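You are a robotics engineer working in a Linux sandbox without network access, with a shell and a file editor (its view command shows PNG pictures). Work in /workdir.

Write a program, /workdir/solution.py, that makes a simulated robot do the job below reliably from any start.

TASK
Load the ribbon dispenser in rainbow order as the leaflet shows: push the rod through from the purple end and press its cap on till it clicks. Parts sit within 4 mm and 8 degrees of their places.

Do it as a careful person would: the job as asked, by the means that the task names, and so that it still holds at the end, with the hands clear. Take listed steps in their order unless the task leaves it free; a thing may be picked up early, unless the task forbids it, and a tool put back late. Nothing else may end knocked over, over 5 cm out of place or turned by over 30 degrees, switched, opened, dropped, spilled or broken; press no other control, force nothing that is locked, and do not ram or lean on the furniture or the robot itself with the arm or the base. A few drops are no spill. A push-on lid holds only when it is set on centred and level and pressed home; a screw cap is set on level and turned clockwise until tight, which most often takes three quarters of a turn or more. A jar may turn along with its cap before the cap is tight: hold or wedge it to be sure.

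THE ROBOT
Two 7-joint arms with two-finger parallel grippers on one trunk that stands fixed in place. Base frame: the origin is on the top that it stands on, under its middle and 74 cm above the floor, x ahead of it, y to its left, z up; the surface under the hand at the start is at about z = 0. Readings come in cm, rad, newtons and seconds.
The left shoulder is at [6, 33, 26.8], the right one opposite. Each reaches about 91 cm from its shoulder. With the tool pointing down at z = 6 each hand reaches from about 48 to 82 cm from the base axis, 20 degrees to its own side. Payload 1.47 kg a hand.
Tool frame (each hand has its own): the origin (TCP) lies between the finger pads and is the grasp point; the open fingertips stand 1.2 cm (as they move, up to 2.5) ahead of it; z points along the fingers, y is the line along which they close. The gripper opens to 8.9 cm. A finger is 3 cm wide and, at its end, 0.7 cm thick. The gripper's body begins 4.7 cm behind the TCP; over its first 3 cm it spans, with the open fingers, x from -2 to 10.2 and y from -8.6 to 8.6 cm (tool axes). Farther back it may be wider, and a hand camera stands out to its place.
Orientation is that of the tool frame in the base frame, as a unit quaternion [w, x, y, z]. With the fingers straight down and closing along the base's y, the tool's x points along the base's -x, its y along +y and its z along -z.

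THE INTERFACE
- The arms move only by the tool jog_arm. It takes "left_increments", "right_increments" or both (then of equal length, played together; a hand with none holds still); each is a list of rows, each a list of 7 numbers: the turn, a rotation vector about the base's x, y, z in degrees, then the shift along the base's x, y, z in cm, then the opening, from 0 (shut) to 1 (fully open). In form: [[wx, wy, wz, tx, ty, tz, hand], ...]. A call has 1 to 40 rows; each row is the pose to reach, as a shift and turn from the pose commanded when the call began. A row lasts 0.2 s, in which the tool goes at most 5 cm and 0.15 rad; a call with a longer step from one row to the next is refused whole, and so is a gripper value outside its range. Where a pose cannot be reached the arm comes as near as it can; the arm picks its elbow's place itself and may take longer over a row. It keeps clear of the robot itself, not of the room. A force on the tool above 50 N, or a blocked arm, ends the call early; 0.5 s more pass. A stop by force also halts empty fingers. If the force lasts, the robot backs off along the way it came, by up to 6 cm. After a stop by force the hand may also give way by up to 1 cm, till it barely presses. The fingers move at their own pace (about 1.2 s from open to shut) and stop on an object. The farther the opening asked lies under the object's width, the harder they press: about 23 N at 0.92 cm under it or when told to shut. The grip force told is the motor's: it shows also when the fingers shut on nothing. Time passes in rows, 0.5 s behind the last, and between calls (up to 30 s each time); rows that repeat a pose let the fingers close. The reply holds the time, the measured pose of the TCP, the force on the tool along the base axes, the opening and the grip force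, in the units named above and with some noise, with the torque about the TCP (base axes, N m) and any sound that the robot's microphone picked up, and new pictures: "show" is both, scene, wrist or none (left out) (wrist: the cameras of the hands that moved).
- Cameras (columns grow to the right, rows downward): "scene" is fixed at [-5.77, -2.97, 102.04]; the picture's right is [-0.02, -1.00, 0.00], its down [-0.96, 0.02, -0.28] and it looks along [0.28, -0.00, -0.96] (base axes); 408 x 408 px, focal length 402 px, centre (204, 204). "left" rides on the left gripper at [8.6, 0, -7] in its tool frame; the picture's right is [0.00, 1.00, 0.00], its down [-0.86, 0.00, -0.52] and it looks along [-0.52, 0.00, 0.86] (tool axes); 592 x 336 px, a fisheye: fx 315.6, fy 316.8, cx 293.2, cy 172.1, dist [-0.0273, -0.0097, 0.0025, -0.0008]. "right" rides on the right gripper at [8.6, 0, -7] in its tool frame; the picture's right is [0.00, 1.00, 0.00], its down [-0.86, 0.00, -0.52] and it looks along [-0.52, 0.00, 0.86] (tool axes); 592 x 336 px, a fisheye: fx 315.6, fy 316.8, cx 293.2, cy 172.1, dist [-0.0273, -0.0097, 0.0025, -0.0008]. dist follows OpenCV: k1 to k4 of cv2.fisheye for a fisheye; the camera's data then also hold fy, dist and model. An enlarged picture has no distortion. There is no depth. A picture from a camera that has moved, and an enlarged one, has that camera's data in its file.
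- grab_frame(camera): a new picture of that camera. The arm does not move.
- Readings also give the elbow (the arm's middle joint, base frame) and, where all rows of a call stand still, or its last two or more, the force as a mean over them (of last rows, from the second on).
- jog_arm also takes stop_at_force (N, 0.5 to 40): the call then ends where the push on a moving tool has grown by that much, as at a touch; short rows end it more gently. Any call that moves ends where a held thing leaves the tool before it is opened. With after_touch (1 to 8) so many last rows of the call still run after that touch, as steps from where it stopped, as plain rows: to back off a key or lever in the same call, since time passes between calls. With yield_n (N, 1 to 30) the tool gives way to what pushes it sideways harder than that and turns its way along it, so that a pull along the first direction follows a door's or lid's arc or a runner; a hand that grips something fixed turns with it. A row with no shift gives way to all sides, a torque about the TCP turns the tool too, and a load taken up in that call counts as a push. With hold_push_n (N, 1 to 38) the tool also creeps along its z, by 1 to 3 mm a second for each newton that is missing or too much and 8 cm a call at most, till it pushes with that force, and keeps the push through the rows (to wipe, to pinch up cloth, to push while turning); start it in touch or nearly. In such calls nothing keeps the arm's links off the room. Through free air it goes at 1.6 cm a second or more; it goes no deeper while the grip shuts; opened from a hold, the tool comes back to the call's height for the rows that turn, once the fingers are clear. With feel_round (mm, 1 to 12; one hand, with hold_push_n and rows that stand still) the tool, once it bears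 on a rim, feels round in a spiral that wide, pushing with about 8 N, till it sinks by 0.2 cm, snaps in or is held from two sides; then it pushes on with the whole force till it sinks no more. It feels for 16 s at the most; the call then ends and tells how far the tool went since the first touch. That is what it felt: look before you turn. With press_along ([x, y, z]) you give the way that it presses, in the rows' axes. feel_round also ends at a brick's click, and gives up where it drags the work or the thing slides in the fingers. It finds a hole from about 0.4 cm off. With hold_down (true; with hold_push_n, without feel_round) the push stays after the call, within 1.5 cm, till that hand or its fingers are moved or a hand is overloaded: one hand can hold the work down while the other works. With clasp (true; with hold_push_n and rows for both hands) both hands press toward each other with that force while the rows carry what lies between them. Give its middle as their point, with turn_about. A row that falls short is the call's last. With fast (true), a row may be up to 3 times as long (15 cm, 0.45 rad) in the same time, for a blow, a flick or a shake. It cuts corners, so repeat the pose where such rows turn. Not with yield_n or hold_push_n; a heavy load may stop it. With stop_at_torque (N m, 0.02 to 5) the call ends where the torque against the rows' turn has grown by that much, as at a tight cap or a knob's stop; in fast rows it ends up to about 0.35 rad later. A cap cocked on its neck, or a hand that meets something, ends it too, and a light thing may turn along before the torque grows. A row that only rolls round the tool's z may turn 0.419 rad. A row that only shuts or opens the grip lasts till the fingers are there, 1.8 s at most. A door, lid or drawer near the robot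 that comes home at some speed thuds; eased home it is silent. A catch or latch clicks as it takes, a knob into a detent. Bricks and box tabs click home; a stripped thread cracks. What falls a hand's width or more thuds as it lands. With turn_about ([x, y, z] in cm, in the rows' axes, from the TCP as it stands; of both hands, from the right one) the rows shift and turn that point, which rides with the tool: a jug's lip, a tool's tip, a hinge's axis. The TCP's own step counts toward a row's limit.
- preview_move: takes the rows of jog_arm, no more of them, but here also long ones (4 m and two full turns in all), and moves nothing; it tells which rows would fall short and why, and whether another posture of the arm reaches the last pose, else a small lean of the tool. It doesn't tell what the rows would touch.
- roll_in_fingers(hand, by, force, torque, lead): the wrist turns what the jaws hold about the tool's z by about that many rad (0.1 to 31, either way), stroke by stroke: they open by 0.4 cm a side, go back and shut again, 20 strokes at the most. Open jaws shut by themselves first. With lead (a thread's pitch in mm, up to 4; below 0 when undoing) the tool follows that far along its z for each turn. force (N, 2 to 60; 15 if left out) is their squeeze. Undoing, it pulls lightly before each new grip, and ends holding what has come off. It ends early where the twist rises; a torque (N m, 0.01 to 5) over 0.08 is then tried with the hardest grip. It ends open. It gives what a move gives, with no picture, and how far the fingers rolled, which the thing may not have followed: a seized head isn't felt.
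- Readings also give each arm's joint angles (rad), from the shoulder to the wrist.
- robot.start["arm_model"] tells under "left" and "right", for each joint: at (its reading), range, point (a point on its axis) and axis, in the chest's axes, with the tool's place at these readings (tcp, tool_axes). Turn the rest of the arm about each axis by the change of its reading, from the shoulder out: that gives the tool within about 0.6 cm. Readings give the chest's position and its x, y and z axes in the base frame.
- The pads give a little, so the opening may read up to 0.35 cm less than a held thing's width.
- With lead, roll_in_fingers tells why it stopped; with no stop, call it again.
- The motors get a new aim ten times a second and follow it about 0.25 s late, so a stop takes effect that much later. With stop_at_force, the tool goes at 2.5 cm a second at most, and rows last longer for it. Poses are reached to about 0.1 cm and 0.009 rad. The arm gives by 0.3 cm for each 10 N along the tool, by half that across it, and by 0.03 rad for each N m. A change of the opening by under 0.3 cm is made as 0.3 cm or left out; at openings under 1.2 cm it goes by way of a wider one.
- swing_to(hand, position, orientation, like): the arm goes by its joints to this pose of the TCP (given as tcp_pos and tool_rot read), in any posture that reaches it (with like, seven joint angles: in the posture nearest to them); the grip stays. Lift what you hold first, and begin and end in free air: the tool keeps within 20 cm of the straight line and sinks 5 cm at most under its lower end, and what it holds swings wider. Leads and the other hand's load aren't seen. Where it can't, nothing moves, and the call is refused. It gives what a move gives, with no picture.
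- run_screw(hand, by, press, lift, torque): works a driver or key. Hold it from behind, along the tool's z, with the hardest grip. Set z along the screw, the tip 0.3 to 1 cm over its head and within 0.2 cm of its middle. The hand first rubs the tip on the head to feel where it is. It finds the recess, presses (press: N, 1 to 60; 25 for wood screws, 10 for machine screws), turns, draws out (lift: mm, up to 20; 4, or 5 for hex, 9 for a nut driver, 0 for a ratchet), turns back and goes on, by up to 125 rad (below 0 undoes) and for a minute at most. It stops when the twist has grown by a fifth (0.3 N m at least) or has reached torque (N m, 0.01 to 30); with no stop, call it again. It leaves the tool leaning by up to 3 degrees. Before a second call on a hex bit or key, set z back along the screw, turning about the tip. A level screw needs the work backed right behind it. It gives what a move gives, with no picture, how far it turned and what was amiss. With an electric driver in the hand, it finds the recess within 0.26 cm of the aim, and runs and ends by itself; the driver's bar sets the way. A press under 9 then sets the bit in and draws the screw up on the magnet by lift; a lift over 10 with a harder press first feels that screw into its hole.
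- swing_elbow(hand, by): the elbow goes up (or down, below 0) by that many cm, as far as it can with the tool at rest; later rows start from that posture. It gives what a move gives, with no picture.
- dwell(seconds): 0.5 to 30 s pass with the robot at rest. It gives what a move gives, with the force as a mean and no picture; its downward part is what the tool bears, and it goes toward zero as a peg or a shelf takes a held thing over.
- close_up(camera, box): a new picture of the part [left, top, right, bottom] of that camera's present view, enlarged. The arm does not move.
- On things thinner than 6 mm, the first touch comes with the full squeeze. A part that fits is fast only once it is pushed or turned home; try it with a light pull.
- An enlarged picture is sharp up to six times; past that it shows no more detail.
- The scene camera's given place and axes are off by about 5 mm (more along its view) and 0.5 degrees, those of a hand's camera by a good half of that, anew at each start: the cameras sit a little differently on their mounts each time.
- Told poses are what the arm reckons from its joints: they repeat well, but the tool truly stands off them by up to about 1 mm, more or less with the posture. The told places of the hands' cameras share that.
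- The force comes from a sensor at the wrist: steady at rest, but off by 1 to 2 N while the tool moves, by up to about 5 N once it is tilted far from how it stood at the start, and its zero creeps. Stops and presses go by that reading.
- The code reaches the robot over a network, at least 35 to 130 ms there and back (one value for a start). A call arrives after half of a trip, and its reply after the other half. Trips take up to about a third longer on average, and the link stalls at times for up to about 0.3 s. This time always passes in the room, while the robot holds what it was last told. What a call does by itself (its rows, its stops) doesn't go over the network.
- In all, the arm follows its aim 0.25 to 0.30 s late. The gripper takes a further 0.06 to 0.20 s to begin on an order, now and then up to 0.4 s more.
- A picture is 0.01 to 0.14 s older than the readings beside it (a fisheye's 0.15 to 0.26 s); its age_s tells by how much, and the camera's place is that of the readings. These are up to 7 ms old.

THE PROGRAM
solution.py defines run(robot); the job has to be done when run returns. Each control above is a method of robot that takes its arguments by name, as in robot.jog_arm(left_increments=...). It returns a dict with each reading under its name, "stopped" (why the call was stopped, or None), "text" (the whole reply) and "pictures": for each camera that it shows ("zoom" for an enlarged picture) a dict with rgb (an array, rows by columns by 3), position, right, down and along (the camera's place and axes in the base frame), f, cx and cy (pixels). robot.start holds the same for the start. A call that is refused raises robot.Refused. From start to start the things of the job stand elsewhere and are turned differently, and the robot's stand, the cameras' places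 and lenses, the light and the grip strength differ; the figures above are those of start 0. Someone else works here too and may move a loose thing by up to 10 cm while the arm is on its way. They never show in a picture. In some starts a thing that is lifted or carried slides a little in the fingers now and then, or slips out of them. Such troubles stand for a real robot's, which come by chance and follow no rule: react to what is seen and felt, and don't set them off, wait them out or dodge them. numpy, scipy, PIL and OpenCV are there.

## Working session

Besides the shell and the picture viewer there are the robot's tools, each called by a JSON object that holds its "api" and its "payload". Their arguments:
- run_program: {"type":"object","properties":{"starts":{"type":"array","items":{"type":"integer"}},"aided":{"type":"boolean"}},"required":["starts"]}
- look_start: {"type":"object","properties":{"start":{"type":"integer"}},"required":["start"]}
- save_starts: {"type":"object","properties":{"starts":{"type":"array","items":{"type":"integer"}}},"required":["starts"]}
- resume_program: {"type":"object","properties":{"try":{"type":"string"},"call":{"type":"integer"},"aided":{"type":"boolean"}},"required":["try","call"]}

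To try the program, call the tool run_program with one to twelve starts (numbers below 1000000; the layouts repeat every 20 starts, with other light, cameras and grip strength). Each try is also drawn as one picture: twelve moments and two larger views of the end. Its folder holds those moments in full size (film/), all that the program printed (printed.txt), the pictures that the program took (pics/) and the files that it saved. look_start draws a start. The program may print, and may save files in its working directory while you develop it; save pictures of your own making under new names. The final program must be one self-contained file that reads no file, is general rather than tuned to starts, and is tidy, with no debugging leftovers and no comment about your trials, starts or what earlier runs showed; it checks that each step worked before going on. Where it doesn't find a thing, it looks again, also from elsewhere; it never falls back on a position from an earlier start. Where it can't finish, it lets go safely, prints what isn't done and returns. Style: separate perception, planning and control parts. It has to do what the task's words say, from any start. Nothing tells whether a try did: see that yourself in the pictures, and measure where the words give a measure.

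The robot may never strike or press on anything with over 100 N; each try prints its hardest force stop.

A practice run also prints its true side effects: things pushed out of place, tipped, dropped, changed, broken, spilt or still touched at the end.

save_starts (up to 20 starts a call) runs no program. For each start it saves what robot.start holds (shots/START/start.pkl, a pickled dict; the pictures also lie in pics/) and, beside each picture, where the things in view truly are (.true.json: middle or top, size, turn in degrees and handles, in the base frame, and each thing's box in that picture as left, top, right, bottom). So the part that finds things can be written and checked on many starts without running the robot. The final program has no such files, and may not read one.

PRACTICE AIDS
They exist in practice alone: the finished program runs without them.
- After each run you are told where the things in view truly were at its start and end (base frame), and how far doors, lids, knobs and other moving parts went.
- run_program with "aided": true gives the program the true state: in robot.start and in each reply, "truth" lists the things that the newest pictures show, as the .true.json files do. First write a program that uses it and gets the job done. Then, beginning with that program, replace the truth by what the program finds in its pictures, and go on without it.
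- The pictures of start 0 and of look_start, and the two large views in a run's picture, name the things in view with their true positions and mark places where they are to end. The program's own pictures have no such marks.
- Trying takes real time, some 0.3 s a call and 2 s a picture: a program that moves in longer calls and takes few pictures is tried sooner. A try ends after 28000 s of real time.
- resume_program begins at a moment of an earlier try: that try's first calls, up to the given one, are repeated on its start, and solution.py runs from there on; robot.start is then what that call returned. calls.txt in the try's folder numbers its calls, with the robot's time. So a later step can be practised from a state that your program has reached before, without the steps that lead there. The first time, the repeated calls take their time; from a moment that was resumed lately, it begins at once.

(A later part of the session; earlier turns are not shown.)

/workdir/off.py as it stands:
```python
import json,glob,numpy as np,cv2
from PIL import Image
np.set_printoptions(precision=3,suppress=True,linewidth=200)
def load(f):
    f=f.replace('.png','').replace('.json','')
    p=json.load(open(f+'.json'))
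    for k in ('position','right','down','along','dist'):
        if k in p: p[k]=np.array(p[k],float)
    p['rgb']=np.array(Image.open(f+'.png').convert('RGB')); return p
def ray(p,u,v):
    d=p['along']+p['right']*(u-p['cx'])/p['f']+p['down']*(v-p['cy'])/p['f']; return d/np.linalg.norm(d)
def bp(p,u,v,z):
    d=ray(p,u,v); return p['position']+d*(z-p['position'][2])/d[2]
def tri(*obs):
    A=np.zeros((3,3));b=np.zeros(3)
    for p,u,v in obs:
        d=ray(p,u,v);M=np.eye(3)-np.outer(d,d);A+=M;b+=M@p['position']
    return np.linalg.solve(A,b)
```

```bash
cd /workdir && cat src/c_view.py src/d_find.py
```

```text
# ---------------------------------------------------------------- perception: pictures and edge fitting

# Middle of the hue (degrees), its half width, and the least saturation.
PAINTS = {"red": (0, 13, 0.45), "orange": (23.5, 6.5, 0.62), "yellow": (49, 8, 0.55), "green": (125, 35, 0.28),
          "blue": (219, 20, 0.36), "purple": (308, 34, 0.24), "wood": (34, 7, 0.36)}


class View:
    """One picture with its camera. Pixel centres lie at whole numbers."""

    def __init__(self, picture, mount, hands=()):
        self.rgb, self.hands = picture["rgb"].astype(np.float32) * mount.balance, list(hands)
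        axes = np.column_stack([picture["right"], picture["down"], picture["along"]])
        self.told = Pose(picture["position"], Rotation.from_matrix(axes).as_matrix())
        self.mount = mount
        self.focal = np.array([picture["f"], picture.get("fy", picture["f"])], float)
        self.centre = np.array([picture["cx"], picture["cy"]], float) - 0.5
        self.bend = picture["dist"] if picture.get("model") == "fisheye" else None
        self.size = np.array(self.rgb.shape[1::-1])
        self.smooth = cv2.GaussianBlur(self.rgb, (0, 0), 0.7)
        self.hsv = cv2.cvtColor(self.smooth / 255, cv2.COLOR_RGB2HSV)
        self.paints = {}

    @property
    def pose(self):
        return self.told.nudged(self.mount.error)

    def bent(self, angle):
        return angle * np.polyval([*self.bend[::-1], 1], angle ** 2)

    def project(self, points, pose=None):
        local = (pose or self.pose).inverse(points)
        if self.bend is None:
            return self.centre + self.focal * local[..., :2] / np.maximum(local[..., 2:], 1e-3)
        side = np.linalg.norm(local[..., :2], axis=-1, keepdims=True) + 1e-9
        angle = np.minimum(np.arctan2(side, local[..., 2:]), 1.45)
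        return self.centre + self.focal * local[..., :2] / side * self.bent(angle)

    def rays(self, pixels):
        flat = (np.asarray(pixels, float) - self.centre) / self.focal
        if self.bend is not None:
            bent = np.linalg.norm(flat, axis=-1, keepdims=True) + 1e-9
            angles = np.linspace(0, 1.45, 200)
            flat = flat / bent * np.tan(np.interp(bent, self.bent(angles), angles))
        return unit(np.concatenate([flat, np.ones_like(flat[..., :1])], axis=-1)) @ self.pose.R.T

    def on_level(self, pixels, height):
        eye, rays = self.pose.p, self.rays(pixels)
        return eye + rays * (height - eye[2]) / np.minimum(rays[..., 2:], -1e-3)

    def holds(self, pixels, margin=0):
        return np.all((pixels >= margin) & (pixels <= self.size - 1 - margin), axis=-1)

    def clear(self):
        """1 where no hand is in the way, else 0."""
        coarse = np.stack(np.meshgrid(*(np.arange(0, n, 4) + 1.5 for n in self.size)), axis=-1)
        free = np.isinf(cast(self.hands, self.pose.p, self.rays(coarse.reshape(-1, 2)))[0]).reshape(coarse.shape[:2])
        free = cv2.erode(free.astype(np.float32), np.ones((3, 3)))
        return cv2.resize(free, tuple(self.size), interpolation=cv2.INTER_NEAREST)

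    def shows(self, pixels):
        return self.holds(pixels) * sample(self.clear, pixels)

    def pixels_per_cm(self, point):
        return self.focal[0] / np.linalg.norm(point - self.pose.p)

    def paint(self, colour):
        """How surely each pixel has this colour, from 0 to 1."""
        if colour == "black":
            return np.clip(3 - 5 * self.hsv[..., 2] / np.median(self.hsv[..., 2]), 0, 1)
        if colour not in self.paints:
            middle, width, least = PAINTS[colour]
            hue, saturation, value = np.moveaxis(self.hsv, 2, 0)
            off = np.abs((hue - middle + 180) % 360 - 180)
            self.paints[colour] = (np.clip((width - off) / (0.4 * width) + 0.5, 0, 1)
                                   * np.clip((saturation - least) / 0.12 + 0.5, 0, 1)
                                   * np.clip(value / 0.03 - 1, 0, 1)).astype(np.float32)
        return self.paints[colour]


class Mount:
    """How a camera sits off its told place: a shift (cm) and a turn (rad) in its own axes."""

    def __init__(self, shift, angle):
        self.error, self.balance = np.zeros(6), np.ones(3, np.float32)
        self.spread = np.array([shift] * 3 + [angle] * 3)


def sample(image, pixels):
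    flat = pixels.reshape(-1, pixels.shape[-2], 2).astype(np.float32)
    values = cv2.remap(image, flat, None, cv2.INTER_LINEAR, borderMode=cv2.BORDER_REPLICATE)
    return values.reshape(pixels.shape[:-1] + image.shape[2:])


class Edges:
    """The edge points of a shape that one view should show, and where the picture has them."""

    def __init__(self, view, shape, pose, others, reach, painted_only):
        self.view, eye = view, view.pose.p
        to_eye = pose.inverse(eye) - shape.points
        faces_a, faces_b = (np.sum(n * to_eye, axis=1) > 0 for n in (shape.normal_a, shape.normal_b))
        pixels = view.project(pose(shape.points))
        index = np.flatnonzero(((faces_a != faces_b) | (shape.sharp & faces_a)) & view.holds(pixels, 3))
        bodies, lines = [(shape, pose), *others, *view.hands], pose(shape.points[index]) - eye
        index = index[cast(bodies, eye, unit(lines))[0] > np.linalg.norm(lines, axis=1) - 0.05]
        pixels = pixels[index]
        along = unit(view.project(pose(shape.points[index] + 0.01 * shape.tangents[index])) - pixels + 1e-9)
        across = along[:, ::-1] * [1, -1]
        before, behind = (cast(bodies, eye, view.rays(pixels + side * across))[1] for side in (-1.5, 1.5))
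        own = {s.colour for s in shape.solids if s.colour not in (None, "hand")}
        painted = (before != behind) & np.array([a in own or b in own for a, b in zip(before, behind)], bool)
        keep = (painted | (not painted_only)) & (before != "hand") & (behind != "hand")
        self.index, self.points, self.painted = index[keep], shape.points[index[keep]], painted[keep]
        self.across, self.found, self.weight = across[keep], pixels[keep], np.zeros(keep.sum())
        if keep.any():
            self.search(along[keep], before[keep], behind[keep], own, int(np.ceil(reach)))

    def search(self, along, before, behind, own, reach):
        steps = np.arange(-reach - 3, reach + 4)
        line = self.found[:, None] + steps[:, None] * self.across[:, None]
        rgb = np.mean([sample(self.view.smooth, line + k * along[:, None]) for k in (-1.5, 0, 1.5)], axis=0)
        rise = np.linalg.norm(rgb[:, 2:] - rgb[:, :-2], axis=2)
        merit = np.where(self.painted[:, None], 0, rise[:, 2:-2] / (rise[:, 2:-2] + 12))
        for colour in own:
            sign = self.painted * ((behind == colour).astype(float) - (before == colour))
            paint = sample(self.view.paint(colour), line)
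            step = sign[:, None] * (paint[:, 6:] + paint[:, 5:-1] - paint[:, 1:-5] - paint[:, :-6]) / 2
            merit += np.clip(step - 0.15, 0, 1) * rise[:, 2:-2] / (rise[:, 2:-2] + 6)
        merit *= (rise[:, 2:-2] >= rise[:, 1:-3]) & (rise[:, 2:-2] >= rise[:, 3:-1]) & (rise[:, 2:-2] > 3)
        best = np.argmax(merit * np.exp(-0.7 * (steps[3:-3] / reach) ** 2), axis=1)
        rows = np.arange(len(best))
        low, peak, high = (rise[rows, best + k] for k in (1, 2, 3))
        offset = steps[3:-3][best] + np.clip(0.5 * (high - low) / np.maximum(2 * peak - low - high, 1e-6), -1, 1)
        self.found = self.found + offset[:, None] * self.across
        self.weight = np.minimum(2 * merit[rows, best], 1)

    def misfit(self, pose, camera=None):
        """In pixels, across each edge."""
        return np.sum((self.view.project(pose(self.points), camera) - self.found) * self.across, axis=1)

    def support(self, pose):
        """The share of the edges found where they should be, or nan if the view shows too few."""
        good = self.weight * np.exp(-(self.misfit(pose) / 1.5) ** 2)
        if self.painted.sum() < 10:
            return np.nan
        return np.sqrt(good.mean() * good[self.painted].mean())


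def solve(misfit, weight, change, freedom, scale):
    """Improves the change of a pose so that misfit(change) gets small, outliers aside."""
    for _ in range(3):
        residual = misfit(change)
        trust = weight / (1 + (residual / scale) ** 2) ** 2 / np.maximum(scale, 1.5) ** 2
        slope = np.array([(misfit(change + 1e-4 * step) - residual) / 1e-4 for step in np.eye(6)])
        stiffness = np.asarray(freedom) ** -2.0
        change = change - np.linalg.solve((slope * trust) @ slope.T + np.diag(stiffness),
                                          (slope * trust) @ residual + stiffness * change)
    return change


def fit(shape, pose, views, freedom, slack, others=()):
    """Moves a shape, which may be off by slack (cm), onto its edges in the views. freedom is the spread of its
    shifts and turns. Returns the pose and, for each view, the share of its edges that the picture bears out."""
    change, zooms = np.zeros(6), np.array([view.pixels_per_cm(pose(shape.middle)) for view in views])
    while True:
        reaches = np.maximum(slack * zooms, 2)
        edges = [Edges(view, shape, pose.nudged(change), others, reach, slack > 0.45)
                 for view, reach in zip(views, reaches)]
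        scale = np.concatenate([np.full(len(e.weight), max(0.7, reach / 3)) for e, reach in zip(edges, reaches)])
        change = solve(lambda x: np.concatenate([e.misfit(pose.nudged(x)) for e in edges]),
                       np.concatenate([e.weight for e in edges]), change, freedom, scale)
        if reaches.max() <= 2.5:
            return pose.nudged(change), np.array([e.support(pose.nudged(change)) for e in edges])
        slack *= 0.55


def calibrate(view, tool):
    """Finds how a hand's camera sits on its mount from the open fingers in its picture."""
    shape, mount = finger_outline(), view.mount
    for reach in (16, 12, 8, 5, 3, 2):
        edges = Edges(view, shape, tool, (), reach, True)
        mount.error = solve(lambda x: edges.misfit(tool, view.told.nudged(x)), edges.weight, mount.error,
                            mount.spread, max(0.7, reach / 3))
    return edges.support(tool)
# ---------------------------------------------------------------- perception: finding the parts

CELL = 0.5
GRID = np.stack(np.meshgrid(np.arange(-8, 66, CELL), np.arange(-52, 52, CELL), [0], indexing="ij"), axis=-1)[:, :, 0]
ON_TABLE = (1, 1, 0.05, 0.003, 0.003, 0.2)  # how freely a fit may shift and turn a part in its own axes
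LOOSE = (0.5, 0.5, 0.3, 0.02, 0.02, 0.2)


def colour_of(name):
    return name if name in RAINBOW else "purple"


@functools.cache
def painted_part(name):
    """The solid that gives a part its colour."""
    return Shape([next(s for s in SHAPES[name].solids if s.colour == colour_of(name))])


def bodies(poses, but=None):
    return [(SHAPES[name], pose) for name, pose in poses.items() if name != but]


def bare_pixels(view):
    """The smooth stretches of the picture that have the tint of the largest one, which is table."""
    soft = np.log(cv2.GaussianBlur(view.rgb, (0, 0), 1.2) + 12)
    tint = cv2.GaussianBlur(soft - soft.mean(axis=2, keepdims=True), (0, 0), 1.2)
    rough = np.hypot(*np.gradient(soft.mean(axis=2))) + 2 * np.linalg.norm(np.gradient(tint, axis=(0, 1)), axis=(0, 3))
    labels, count = ndimage.label(ndimage.binary_opening(rough < 0.025, np.ones((4, 4))) & (view.clear > 0))
    sizes = np.bincount(labels.ravel())
    tints = np.column_stack([np.bincount(labels.ravel(), tint[..., k].ravel()) for k in range(3)]) / sizes[:, None]
    table = tints[1 + sizes[1:].argmax()]
    alike = (np.linalg.norm(tints - table, axis=1) < 0.02) & (sizes > 300) & (np.arange(count + 1) > 0)
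    bare = alike[labels] & (np.linalg.norm(tint - table, axis=2) < 0.06)
    return cv2.dilate(bare.astype(np.float32), np.ones((5, 5)))


def bare_table(views):
    """The cells of the grid that some view shows as bare table."""
    places = [view.project(GRID) for view in views]
    return np.any([view.holds(at) & (sample(bare_pixels(view), at) > 0.5) for view, at in zip(views, places)], axis=0)


def clutter(views, bare, known):
    """The height of whatever else stands on the table, taken to rise steeply from its outline."""
    seen, covered = False, False
    for view in views:
        mask = np.zeros(view.rgb.shape[:2], np.float32)
        for shape, pose in bodies(known):
            for solid in shape.solids if pose(shape.corners)[:, 2].min() < 0.45 else ():
                cv2.fillConvexPoly(mask, cv2.convexHull(view.project(pose(solid.corners)).round().astype(np.int32)), 1)
        pixels = view.project(GRID)
        shown, hidden = view.shows(pixels) > 0.5, sample(cv2.dilate(mask, np.ones((9, 9))), pixels) > 0.5
        seen, covered = seen | (shown & ~hidden), covered | (shown & hidden)
    near = np.any([np.linalg.norm(GRID - [x, y, 0], axis=-1) < radius + 4 for x, y, radius, _ in FIXTURES], axis=0)
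    taken = ndimage.binary_opening(~bare & (seen | ~covered) & ~near & (GRID[..., 0] > 6), np.ones((3, 3)))
    return np.where(taken, np.maximum(1.8 * CELL * ndimage.distance_transform_edt(taken), 2.4), 0)


def spots(views, colour, height, region):
    """The places of a region on whose colour at this height the views agree, the surest first."""
    painted, seen = 0, 0.3
    for view in views:
        pixels = view.project(GRID + Z * height)
        shown = view.shows(pixels)
        painted, seen = painted + shown * sample(view.paint(colour), pixels), seen + shown
    share = ndimage.gaussian_filter(painted / seen, 1)
    peaks = (share == ndimage.maximum_filter(share, 7)) & (share > 0.3) & region
    return GRID[peaks][np.argsort(-share[peaks])]


def likeness(name, pose, views, others, shifts=np.zeros((1, 3))):
    """For each shift of the part, how well its colour as the model has it covers that in the views: 0 to 1."""
    part, common, joint = painted_part(name), 0, 30
    lattice = np.mgrid[-1:1:21j, -1:1:21j].reshape(2, -1).T
    for view in views:
        middle = view.project(pose(part.middle))
        pixels = middle + lattice * 1.2 * part.radius * view.pixels_per_cm(pose(part.middle))
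        pixels = pixels[view.shows(pixels) > 0.5]
        depth, colour = cast([(SHAPES[name], pose)], view.pose.p, view.rays(pixels))
        nearest, its_colour = cast(others, view.pose.p, view.rays(pixels))
        telling = np.where(np.isinf(depth), its_colour != colour_of(name), depth < nearest)
        if telling.any():
            meant = colour[telling] == colour_of(name)
            moved = pixels[telling] + (view.project(pose(part.middle) + shifts) - middle)[:, None]
            paint = sample(view.paint(colour_of(name)), moved)
            common, joint = common + paint @ meant, joint + meant.sum() + paint @ ~meant
    return common / joint + np.zeros(len(shifts))


def guesses(name, views, others, region):
    """Rough poses of a part with their likeness, for each way in which it can lie."""
    part, shifts = painted_part(name), np.mgrid[-1.2:1.2:7j, -1.2:1.2:7j, 0:1].reshape(3, -1).T
    for height, dip in LIES[name]:
        lie = Pose(Z * height, turn(Y * dip))
        for place in spots(views, colour_of(name), lie(part.corners)[:, 2].max() - 0.2, region)[:6 if name == "cradle" else 3]:
            ranked = []
            for yaw in np.radians(np.arange(0, 180, 15) if abs(dip) < 1 else [0]):
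                pose = Pose.level(place, yaw) * lie.shifted(-lie(part.middle) * [1, 1, 0])
                scores = likeness(name, pose, views, others, shifts)
                ranked.append((scores.max(), pose.shifted(shifts[scores.argmax()])))
            score, pose = max(ranked, key=lambda pair: pair[0])
            yield score, pose
            if name == "cradle":
                yield score, pose * Pose.level(2 * part.middle * [1, 1, 0], np.pi)


def along_wood(views, pose):
    """The rod turned about its knob to where the most wood shows along its shaft, and the share of wood."""
    yaws, reach = np.radians(np.arange(0, 360, 1.5)), np.linspace(2, ROD_REACH - 0.5, 20)[:, None]
    points = pose.p + np.column_stack([np.cos(yaws), np.sin(yaws), np.full(len(yaws), pose.axis[2])])[:, None] * reach
    wood, seen = 0, 2
    for view in views:
        pixels = view.project(points)
        shown = view.shows(pixels)
        wood, seen = wood + np.sum(shown * sample(view.paint("wood"), pixels), axis=1), seen + shown.sum(axis=1)
    best = np.argmax(ndimage.gaussian_filter1d(wood / seen, 2, mode="wrap"))
    return Pose(pose.p, turn(Z * (yaws[best] - pose.yaw)) @ pose.R), (wood / seen)[best]


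def hole_ahead(views, cap):
    """The cap's pose, turned end for end if the views show its dark hole at the other end."""
    ring = np.array([[0, np.sin(a), np.cos(a)] for a in np.arange(8) * np.pi / 4])
    vote = 0
    for view, end in itertools.product(views, (1, -1)):
        face = cap(X * end * KNOB_HALF)
        facing = end * cap.axis @ unit(view.pose.p - face)
        inner, outer = (view.project(cap(X * end * KNOB_HALF + ring * r)) for r in (0.2, 0.88))
        if facing > 0.2 and view.shows(outer).min() > 0.5:
            inner, outer = (np.median(sample(view.hsv[..., 2], pixels)) for pixels in (inner, outer))
            vote += end * facing * view.pixels_per_cm(face) * np.clip(0.78 - inner / (outer + 0.01), -0.2, 0.2)
    return cap if vote >= 0 else cap * Pose.level([0, 0, 0], np.pi)


def find(name, views, known, region, hints=()):
    """Looks for a part in a region of the table and at the poses hinted; known holds the other parts' poses.
    Returns its pose or None."""
    others, middle, results = bodies(known, name), painted_part(name).middle, []
    taken = [pose(painted_part(other).middle) for other, pose in known.items() if other != name]
    ranked = [(likeness(name, pose, views, others)[0], pose, 1) for pose in hints]
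    for score, pose in guesses(name, views, others, region):
        if all(np.linalg.norm(pose(middle) - place) > 1.8 for place in taken):
            ranked.append((score, *(along_wood(views, pose) if name == "rod" else (pose, 1))))
    ranked = sorted((entry for entry in ranked if entry[2] > 0.5), key=lambda entry: -entry[0] * entry[2])
    for score, pose, wood in ranked[:4]:
        near = [view for view in views if view.shows(view.project(pose([middle])))[0]]
        if near and score > max(0.2, 0.75 * ranked[0][0]):
            pose, support = fit(SHAPES[name], pose, near, ON_TABLE if name == "cradle" else LOOSE, 0.9, others)
            support = np.nansum(support) / (np.isfinite(support).sum() + 0.3)
            results.append((np.sqrt(support * likeness(name, pose, near, others)[0]) * wood, pose))
    merit, pose = max(results, key=lambda pair: pair[0], default=(0, None))
    if DEBUG: print(name, [(round(float(m),2),p) for m,p in sorted(results,key=lambda r:-r[0])[:3]], [round(float(r[0]),2) for r in ranked[:5]])
    MERIT.append((merit, sorted([m for m,p in results if np.linalg.norm(p.p-pose.p)>1]+[0])[-1]))
    if merit < 0.3:
        return None
    return (hole_ahead(views, pose) if name == "cap" else pose).upright
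```

```bash
cd /workdir && cat src/e_kin.py src/g_control.py t_survey.py dev.py f1.py
```

```text
# ---------------------------------------------------------------- planning: postures

ELBOW_LIMIT = 35.0  # the room may end close beside the arm: the left elbow stays about over its base
WRIST_LIMIT = 2.75


class Kinematics:
    def __init__(self, start, hand):
        model, chest = start["arm_model"][hand], np.array(start["chest position"])
        self.side = 1 if hand == "left" else -1
        self.at, self.limits = np.array(model["at"]), np.array(model["range"])
        self.points, self.axes = np.array(model["point"]) + chest, unit(np.array(model["axis"]))
        self.tool = Pose(model["tcp"] + chest, Rotation.from_matrix(np.transpose(model["tool_axes"])).as_matrix())
        self.shoulder = self.points[0]

    def chain(self, joints):
        """The tool's pose, and a point and the axis of each joint."""
        link, points, axes = Pose(), [], []
        for point, axis, angle in zip(self.points, self.axes, joints - self.at):
            points.append(link(point))
            axes.append(link.R @ axis)
            rotation = turn(axis * angle)
            link = link * Pose(point - rotation @ point, rotation)
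        return link * self.tool, np.array(points), np.array(axes)

    def reach(self, pose, joints):
        """The joints, the third one aside, adjusted till the tool has this pose; and the elbow's place."""
        joints, free = joints.copy(), np.arange(7) != 2
        for _ in range(15):
            tool, points, axes = self.chain(joints)
            error = np.r_[(pose.p - tool.p) / 30, cv2.Rodrigues(pose.R @ tool.R.T)[0].ravel()]
            if np.abs(error).max() < 2e-3:
                return joints, points[3]
            slope = np.r_[np.cross(axes, tool.p - points).T / 30, axes.T][:, free]
            step = np.linalg.solve(slope.T @ slope + 1e-4 * np.eye(6), slope.T @ error)
            joints[free] += step * min(1, 0.5 / np.abs(step).max())
        return None, None

    def posture(self, pose):
        """Joint angles that reach the pose with the elbow up and off the wall, or None."""
        line = pose.p - self.shoulder
        bearing = np.arctan2(line[1], line[0])
        upright = np.array([-self.side * bearing, 0, 0, 2.2, 0, 1, -self.side * wrap(bearing - pose.yaw)])
        upright = self.reach(pose, upright)[0]
        for swivel in (0, 0.25, -0.25, 0.5, -0.5, 0.75) if upright is not None else ():
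            joints, elbow = self.reach(pose, upright + swivel * np.eye(7)[2])
            if (joints is not None and elbow[1] < ELBOW_LIMIT and joints[3] > 0.75 and abs(joints[6]) < WRIST_LIMIT
                    and np.all((joints > self.limits[:, 0] + 0.12) & (joints < self.limits[:, 1] - 0.12))):
                return joints
        return None


def pointing_down(position, camera_bearing):
    """The tool pose with the fingers straight down and the camera standing out in this direction."""
    return Pose(position, turn(Z * camera_bearing) @ np.diag([1.0, -1, -1]))
# ---------------------------------------------------------------- control: arms and cameras

class Trouble(Exception):
    """A step did not go as it should."""


class Rig:
    """The robot, its newest readings, and what it has heard."""

    def __init__(self, robot):
        self.robot, self.reading = robot, robot.start
        self.left, self.right = self.arms = [Arm(self, hand) for hand in ("left", "right")]
        self.scene = Camera(self, "scene", Mount(0.6, 0.009))

    def move(self, control, **arguments):
        try:
            self.reading = getattr(self.robot, control)(**arguments)
        except self.robot.Refused as refusal:
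            raise Trouble("%s was refused: %s" % (control, refusal)) from refusal
        return self.reading

    def other(self, arm):
        return self.right if arm is self.left else self.left


class Camera:
    def __init__(self, rig, name, mount, arm=None):
        self.rig, self.name, self.mount, self.arm = rig, name, mount, arm
        self.whole = View(rig.robot.start["pictures"][name], mount)

    def told(self):
        return self.arm.pose * HAND_CAMERA if self.arm else self.whole.told

    def picture(self):
        return View(self.rig.robot.grab_frame(camera=self.name)["pictures"][self.name], self.mount)

    def close_up(self, points):
        """An enlarged picture that takes in these points as far as the camera sees them, or None."""
        pixels = self.whole.project(points, self.told().nudged(self.mount.error))
        low, high = np.maximum(pixels.min(axis=0), 0), np.minimum(pixels.max(axis=0), self.whole.size)
        if np.any(high - low < 4):
            return None
        half = np.minimum(max((high - low).max(), 60), self.whole.size) / 2
        middle = np.clip((low + high) / 2, half, self.whole.size - half)
        reply = self.rig.robot.close_up(camera=self.name, box=[int(v) for v in (*(middle - half), *(middle + half))])
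        return View(reply["pictures"]["zoom"], self.mount)


class Arm:
    def __init__(self, rig, hand):
        self.rig, self.hand = rig, hand
        self.kinematics = Kinematics(rig.robot.start, hand)
        self.side = self.kinematics.side
        self.aim, self.opening = self.pose, FULL_GAP
        self.camera = Camera(rig, hand, Mount(0.3, 0.006), self)

    def read(self, name):
        return np.array(self.rig.reading["%s_%s" % (self.hand, name)], float)

    @property
    def pose(self):
        return Pose(self.read("tcp_pos"), Rotation.from_quat(np.roll(self.read("tool_rot"), -1)).as_matrix())

    @property
    def gap(self):
        return float(self.read("finger_gap"))

    @property
    def joints(self):
        return self.read("joint angles")

    def arrived(self, goal, reply):
        self.aim = self.pose if reply["stopped"] else goal
        return reply["stopped"]

    def jog(self, *goals, step=3.0, **options):
        """Straight lines through these poses, then a moment's rest. Returns why it was stopped, or None."""
        rows, last = [], self.aim
        for goal in goals:
            distance, angle = last.apart(goal)
            count, spin = int(max(distance / step, angle / 0.1)) + 1, turn_vector(goal.R @ last.R.T)
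            for share in np.arange(1, count + 1) / count:
                rows.append([*np.degrees(turn_vector(turn(spin * share) @ last.R @ self.aim.R.T)),
                             *(last.p + (goal.p - last.p) * share - self.aim.p), self.opening / FULL_GAP])
            last = goal
        rows = np.array(rows + rows[-1:]).tolist()
        return self.arrived(last, self.rig.move("jog_arm", **{self.hand + "_increments": rows}, **options))

    def fingers(self, opening):
        self.opening = float(np.clip(opening, 0, FULL_GAP))
        rows = [[0, 0, 0, 0, 0, 0, self.opening / FULL_GAP]] * 3
        return self.arrived(self.aim, self.rig.move("jog_arm", **{self.hand + "_increments": rows}))

    def swing(self, goal, joints):
        orientation = np.roll(Rotation.from_matrix(goal.R).as_quat(), 1)
        return self.arrived(goal, self.rig.move("swing_to", hand=self.hand, position=goal.p.tolist(),
                                                orientation=orientation.tolist(), like=joints.tolist()))
def run(robot):
    rig=Rig(robot)
    def go(arm,pose):
        q=arm.kinematics.posture(pose)
        if q is None: print('no posture',pose); return False
        st=arm.swing(pose,q)
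        if st or np.abs(q-arm.joints).max()>0.2 or arm.read('elbow')[1]>35.5: print(arm.hand,pose,st,q,arm.joints,arm.read('elbow'))
        return True
    park={a:pointing_down([44,34,32] if a.side>0 else [44,-38,32],a.side*np.pi/2) for a in rig.arms}
    for arm in sorted(rig.arms,key=lambda a:a.side*a.pose.p[1]): go(arm,park[arm])
    for arm in rig.arms:
        for x,y in ((33,29),(30,14),(33,0)):
            go(arm,pointing_down([x,arm.side*y,25],arm.side*np.pi/2)); arm.jog(arm.aim)
            arm.camera.picture()
        robot.close_up(camera=arm.hand,box=[125,0,461,336])
        go(arm,park[arm])
import glob,re,sys,json,pickle,time
from off import load
SRC=[f for f in ['src/head.py']+sorted(glob.glob('src/?_*.py'))]
for f in SRC: exec(compile(open(f).read(),f,'exec'))
from PIL import Image
np.set_printoptions(precision=3,suppress=True,linewidth=200)
def truth(k):
    T={}
    for f in glob.glob('shots/%d/pics/*.true.json'%k):
        for t in json.load(open(f))['things']:
            if t['name']=='leaflet' and t['centre'][1]<-30: continue
            T[t['name']]=t
    P={}
    for n,t in T.items():
        c=np.array(t['centre']); y=np.radians(t['yaw'])
        if n=='dispenser cradle': P['cradle']=Pose.level([c[0],c[1],0],y)
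        elif 'ribbon spool' in n: P[n.split()[0]]=Pose.level([c[0],c[1],4.22],y+np.pi/2)
        elif n=='wooden rod': P['rod']=Pose.level(c-7.9*np.array([np.cos(y),np.sin(y),0]),y)
        elif n=='purple end cap': P['cap']=Pose.level(c,y+np.pi)
    return P,T
def overlay(view,bodies,scale=1,edges=()):
    im=np.ascontiguousarray(cv2.resize(np.clip(view.rgb*min(3,170/np.percentile(view.rgb,90)),0,255).astype(np.uint8),None,fx=scale,fy=scale,interpolation=cv2.INTER_CUBIC))
    for i,(shape,pose) in enumerate(bodies):
        e=Edges(view,shape,pose,[b for j,b in enumerate(bodies) if j!=i],1,False)
        for p in view.project(pose(e.points)): cv2.circle(im,tuple(np.round((p+0.5)*scale-0.5).astype(int).tolist()),1 if scale>1 else 0,(0,255,255),-1)
    for e in edges:
        for p,w in zip(e.found,e.weight):
            if w>0.2: cv2.circle(im,tuple(np.round((p+0.5)*scale-0.5).astype(int).tolist()),0,(255,0,0),-1)
    return im
def sheet(ims,cols,out='v/m.png'):
    H=max(i.shape[0] for i in ims); W=max(i.shape[1] for i in ims); rows=-(-len(ims)//cols)
    S=np.zeros((rows*H,cols*W,3),np.uint8)
    for k,i in enumerate(ims): S[k//cols*H:k//cols*H+i.shape[0],k%cols*W:k%cols*W+i.shape[1]]=i
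    Image.fromarray(S).save(out)
def rundir(k,runs=('005','006','007')):
    for r in runs:
        g=glob.glob('runs/%s_start%d'%(r,k))
        if g: return g[0]
def survey_files(k):
    d=rundir(k)
    return sorted(glob.glob(d+'/pics/*_left.png'))[1:3+(k>11)]+sorted(glob.glob(d+'/pics/*_right.png'))[1:3+(k>11)]
DEBUG=False; MERIT=[]
def survey_views(k):
    M=pickle.load(open('cal5.pkl','rb')); V=[]; mounts={}
    for f in survey_files(k):
        h='left' if 'left' in f else 'right'; p=load(f)
        if h not in mounts:
            m=mounts[h]=Mount(.2,.004); m.error=M[k,h]
            rgb=p['rgb'].reshape(-1,3)+1.0
            m.balance=(1/np.median(rgb/rgb.mean(1,keepdims=True),0)).astype(np.float32)
        v=View(p,mounts[h]); v.hands=[(hand_shape(8.9),v.told*HAND_CAMERA.inverse)]; V.append(v)
    return V
def err(name,pose,true):
    d=true.inverse(pose.p); a=np.degrees(wrap(pose.yaw-true.yaw))
    if name not in('cradle','rod','cap'): a=(a+90)%180-90
    return '%s %.2f/%.0f'%(name[:3],np.linalg.norm(d),a)
exec(open('dev.py').read())
DEBUG='-d' in sys.argv
for k in [int(a) for a in sys.argv[1:] if a[0]!='-']:
    V=survey_views(k); P,T=truth(k); known={}; t=time.time(); out=[]
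    bare=bare_table(V); region=(ndimage.distance_transform_edt(~bare)*CELL<5)&(GRID[...,0]>3)
    for name in SHAPES:
        p=find(name,V,known,region)
        if p is None: out.append(name+' MISSING'); continue
        known[name]=p; out.append(err(name,p,P[name])+' (%.2f %.2f)'%MERIT[-1])
    H=clutter(V,bare,known)
    pickle.dump(({n:(p.p,p.R) for n,p in known.items()},H),open('v/world%d.pkl'%k,'wb'))
    print(k,round(time.time()-t,1),' | '.join(out),flush=True)
```

```bash
cd /workdir && (python3 f1.py 0 1 2 3 4 5 6 7 8 9 > v/f1a.txt 2>&1 &  python3 f1.py 10 11 12 13 14 15 16 17 18 19 > v/f1b.txt 2>&1; wait); cat v/f1a.txt v/f1b.txt
```

```text
0 18.0 cra 0.11/0 (0.68 0.54) | red 0.11/-1 (0.55 0.00) | ora 0.17/-0 (0.57 0.00) | yel 0.29/0 (0.52 0.36) | gre 0.17/-1 (0.54 0.00) | blu 0.21/-0 (0.63 0.00) | rod 0.30/-1 (0.50 0.00) | cap 0.18/2 (0.71 0.00)
1 22.0 cra 0.10/-0 (0.58 0.38) | red 0.11/-2 (0.50 0.00) | ora 0.14/-1 (0.37 0.31) | yel 0.13/-2 (0.56 0.00) | gre 0.15/-2 (0.48 0.00) | blu 0.10/-2 (0.58 0.00) | rod 0.25/-1 (0.45 0.00) | cap 0.24/0 (0.74 0.00)
2 23.4 cra 0.14/0 (0.75 0.54) | red 0.10/2 (0.55 0.00) | ora 0.12/1 (0.43 0.35) | yel 0.15/2 (0.52 0.00) | gre 0.11/3 (0.50 0.00) | blu 0.13/2 (0.67 0.00) | rod 0.14/-1 (0.59 0.00) | cap 0.09/-180 (0.67 0.00)
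3 22.7 cra 0.18/0 (0.62 0.48) | red 0.18/1 (0.59 0.00) | ora 0.18/1 (0.50 0.00) | yel 0.20/1 (0.54 0.00) | gre 0.17/1 (0.50 0.00) | blu 0.20/1 (0.58 0.00) | rod 0.30/-1 (0.57 0.00) | cap 0.26/1 (0.74 0.00)
4 26.0 cra 0.12/-1 (0.68 0.53) | red 0.16/2 (0.51 0.00) | ora 0.20/4 (0.49 0.00) | yel 0.33/3 (0.53 0.00) | gre 0.16/4 (0.51 0.00) | blu 0.16/3 (0.53 0.00) | rod 0.31/0 (0.55 0.00) | cap 0.15/2 (0.66 0.00)
5 21.9 cra 0.19/-0 (0.69 0.62) | red 0.19/3 (0.54 0.00) | ora 0.24/3 (0.55 0.00) | yel 0.24/3 (0.47 0.00) | gre 0.22/2 (0.44 0.00) | blu 0.17/2 (0.52 0.00) | rod 0.51/-0 (0.59 0.00) | cap 0.34/-178 (0.70 0.00)
6 24.6 cra 0.18/0 (0.74 0.61) | red 0.15/1 (0.60 0.00) | ora 0.16/2 (0.51 0.00) | yel 0.23/1 (0.54 0.00) | gre 0.19/1 (0.63 0.00) | blu 0.19/1 (0.59 0.00) | rod 0.28/0 (0.58 0.00) | cap 0.21/2 (0.72 0.00)
7 20.5 cra 0.09/0 (0.63 0.51) | red 0.14/1 (0.53 0.00) | ora 0.23/1 (0.40 0.33) | yel 0.18/0 (0.50 0.00) | gre 0.21/1 (0.46 0.00) | blu 0.11/-0 (0.63 0.00) | rod 0.21/0 (0.61 0.42) | cap 0.31/-0 (0.75 0.00)
8 23.9 cra 0.07/1 (0.79 0.66) | red 0.04/0 (0.62 0.00) | ora 0.02/-0 (0.53 0.00) | yel 0.09/0 (0.53 0.00) | gre 0.03/-0 (0.59 0.00) | blu 0.04/0 (0.62 0.00) | rod 0.14/-0 (0.57 0.00) | cap 0.08/0 (0.68 0.00)
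9 21.0 cra 0.18/0 (0.71 0.60) | red 0.16/1 (0.63 0.00) | ora 0.18/-0 (0.37 0.32) | yel 0.23/1 (0.54 0.00) | gre 0.24/-0 (0.49 0.00) | blu 0.24/0 (0.58 0.45) | rod 0.29/-2 (0.52 0.00) | cap 0.13/-179 (0.65 0.00)
10 22.0 cra 0.15/-1 (0.59 0.44) | red 0.13/2 (0.67 0.00) | ora 0.15/3 (0.52 0.00) | yel 0.23/2 (0.54 0.36) | gre 0.11/3 (0.55 0.00) | blu 0.16/2 (0.58 0.00) | rod 0.16/0 (0.59 0.00) | cap 0.08/0 (0.73 0.00)
11 27.5 cra 0.19/-0 (0.71 0.60) | red 0.23/1 (0.60 0.00) | ora 0.31/1 (0.43 0.00) | yel 0.25/0 (0.54 0.00) | gre 0.24/1 (0.51 0.00) | blu 0.25/1 (0.58 0.00) | rod 0.24/0 (0.53 0.00) | cap 0.25/1 (0.71 0.00)
12 32.2 cra 0.15/-0 (0.57 0.40) | red 0.15/0 (0.56 0.00) | ora 0.16/-0 (0.57 0.00) | yel 0.22/0 (0.59 0.00) | gre 0.14/0 (0.60 0.00) | blu 0.12/-0 (0.64 0.00) | rod 0.25/1 (0.56 0.00) | cap 0.36/-179 (0.77 0.00)
13 37.7 cra 0.10/0 (0.73 0.59) | red 0.08/-1 (0.65 0.00) | ora 0.09/-1 (0.59 0.00) | yel 0.13/-0 (0.60 0.00) | gre 0.12/-1 (0.58 0.00) | blu 0.11/-1 (0.67 0.00) | rod 0.12/0 (0.59 0.44) | cap 0.16/1 (0.79 0.00)
14 38.5 cra 0.17/-0 (0.71 0.54) | red 0.23/3 (0.56 0.00) | ora 0.24/3 (0.44 0.00) | yel 0.24/2 (0.53 0.00) | gre 0.22/2 (0.53 0.00) | blu 0.26/2 (0.55 0.00) | rod 0.18/1 (0.55 0.00) | cap 0.19/-180 (0.68 0.00)
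15 33.8 cra 0.08/0 (0.76 0.65) | red 0.04/1 (0.59 0.00) | ora 0.09/1 (0.54 0.00) | yel 0.10/0 (0.56 0.00) | gre 0.10/1 (0.51 0.00) | blu 0.06/0 (0.65 0.00) | rod 0.05/-1 (0.64 0.00) | cap 0.08/-179 (0.74 0.00)
16 32.0 cra 0.23/-0 (0.74 0.57) | red 0.12/-0 (0.62 0.00) | ora 0.13/-1 (0.59 0.00) | yel 0.15/-1 (0.58 0.00) | gre 0.14/-1 (0.55 0.00) | blu 0.10/-1 (0.63 0.00) | rod 0.23/-2 (0.52 0.44) | cap 0.17/1 (0.81 0.00)
17 29.4 cra 0.22/1 (0.55 0.42) | red 0.11/-2 (0.54 0.00) | ora 0.21/-2 (0.53 0.00) | yel 0.24/-2 (0.49 0.00) | gre 0.16/-1 (0.51 0.00) | blu 0.18/-2 (0.57 0.00) | rod 0.41/-1 (0.54 0.00) | cap 0.45/178 (0.65 0.00)
18 27.8 cra 0.38/-0 (0.57 0.42) | red 0.04/5 (0.58 0.00) | ora 0.12/3 (0.53 0.00) | yel 0.12/3 (0.51 0.00) | gre 0.10/4 (0.52 0.00) | blu 0.08/5 (0.52 0.00) | rod 0.33/-1 (0.48 0.00) | cap 0.16/5 (0.74 0.00)
19 28.1 cra 0.24/1 (0.65 0.54) | red 0.14/-2 (0.53 0.00) | ora 0.17/-2 (0.56 0.00) | yel 0.20/-1 (0.60 0.00) | gre 0.15/-2 (0.60 0.00) | blu 0.12/-2 (0.62 0.00) | rod 0.25/1 (0.60 0.00) | cap 0.32/2 (0.70 0.00)
```

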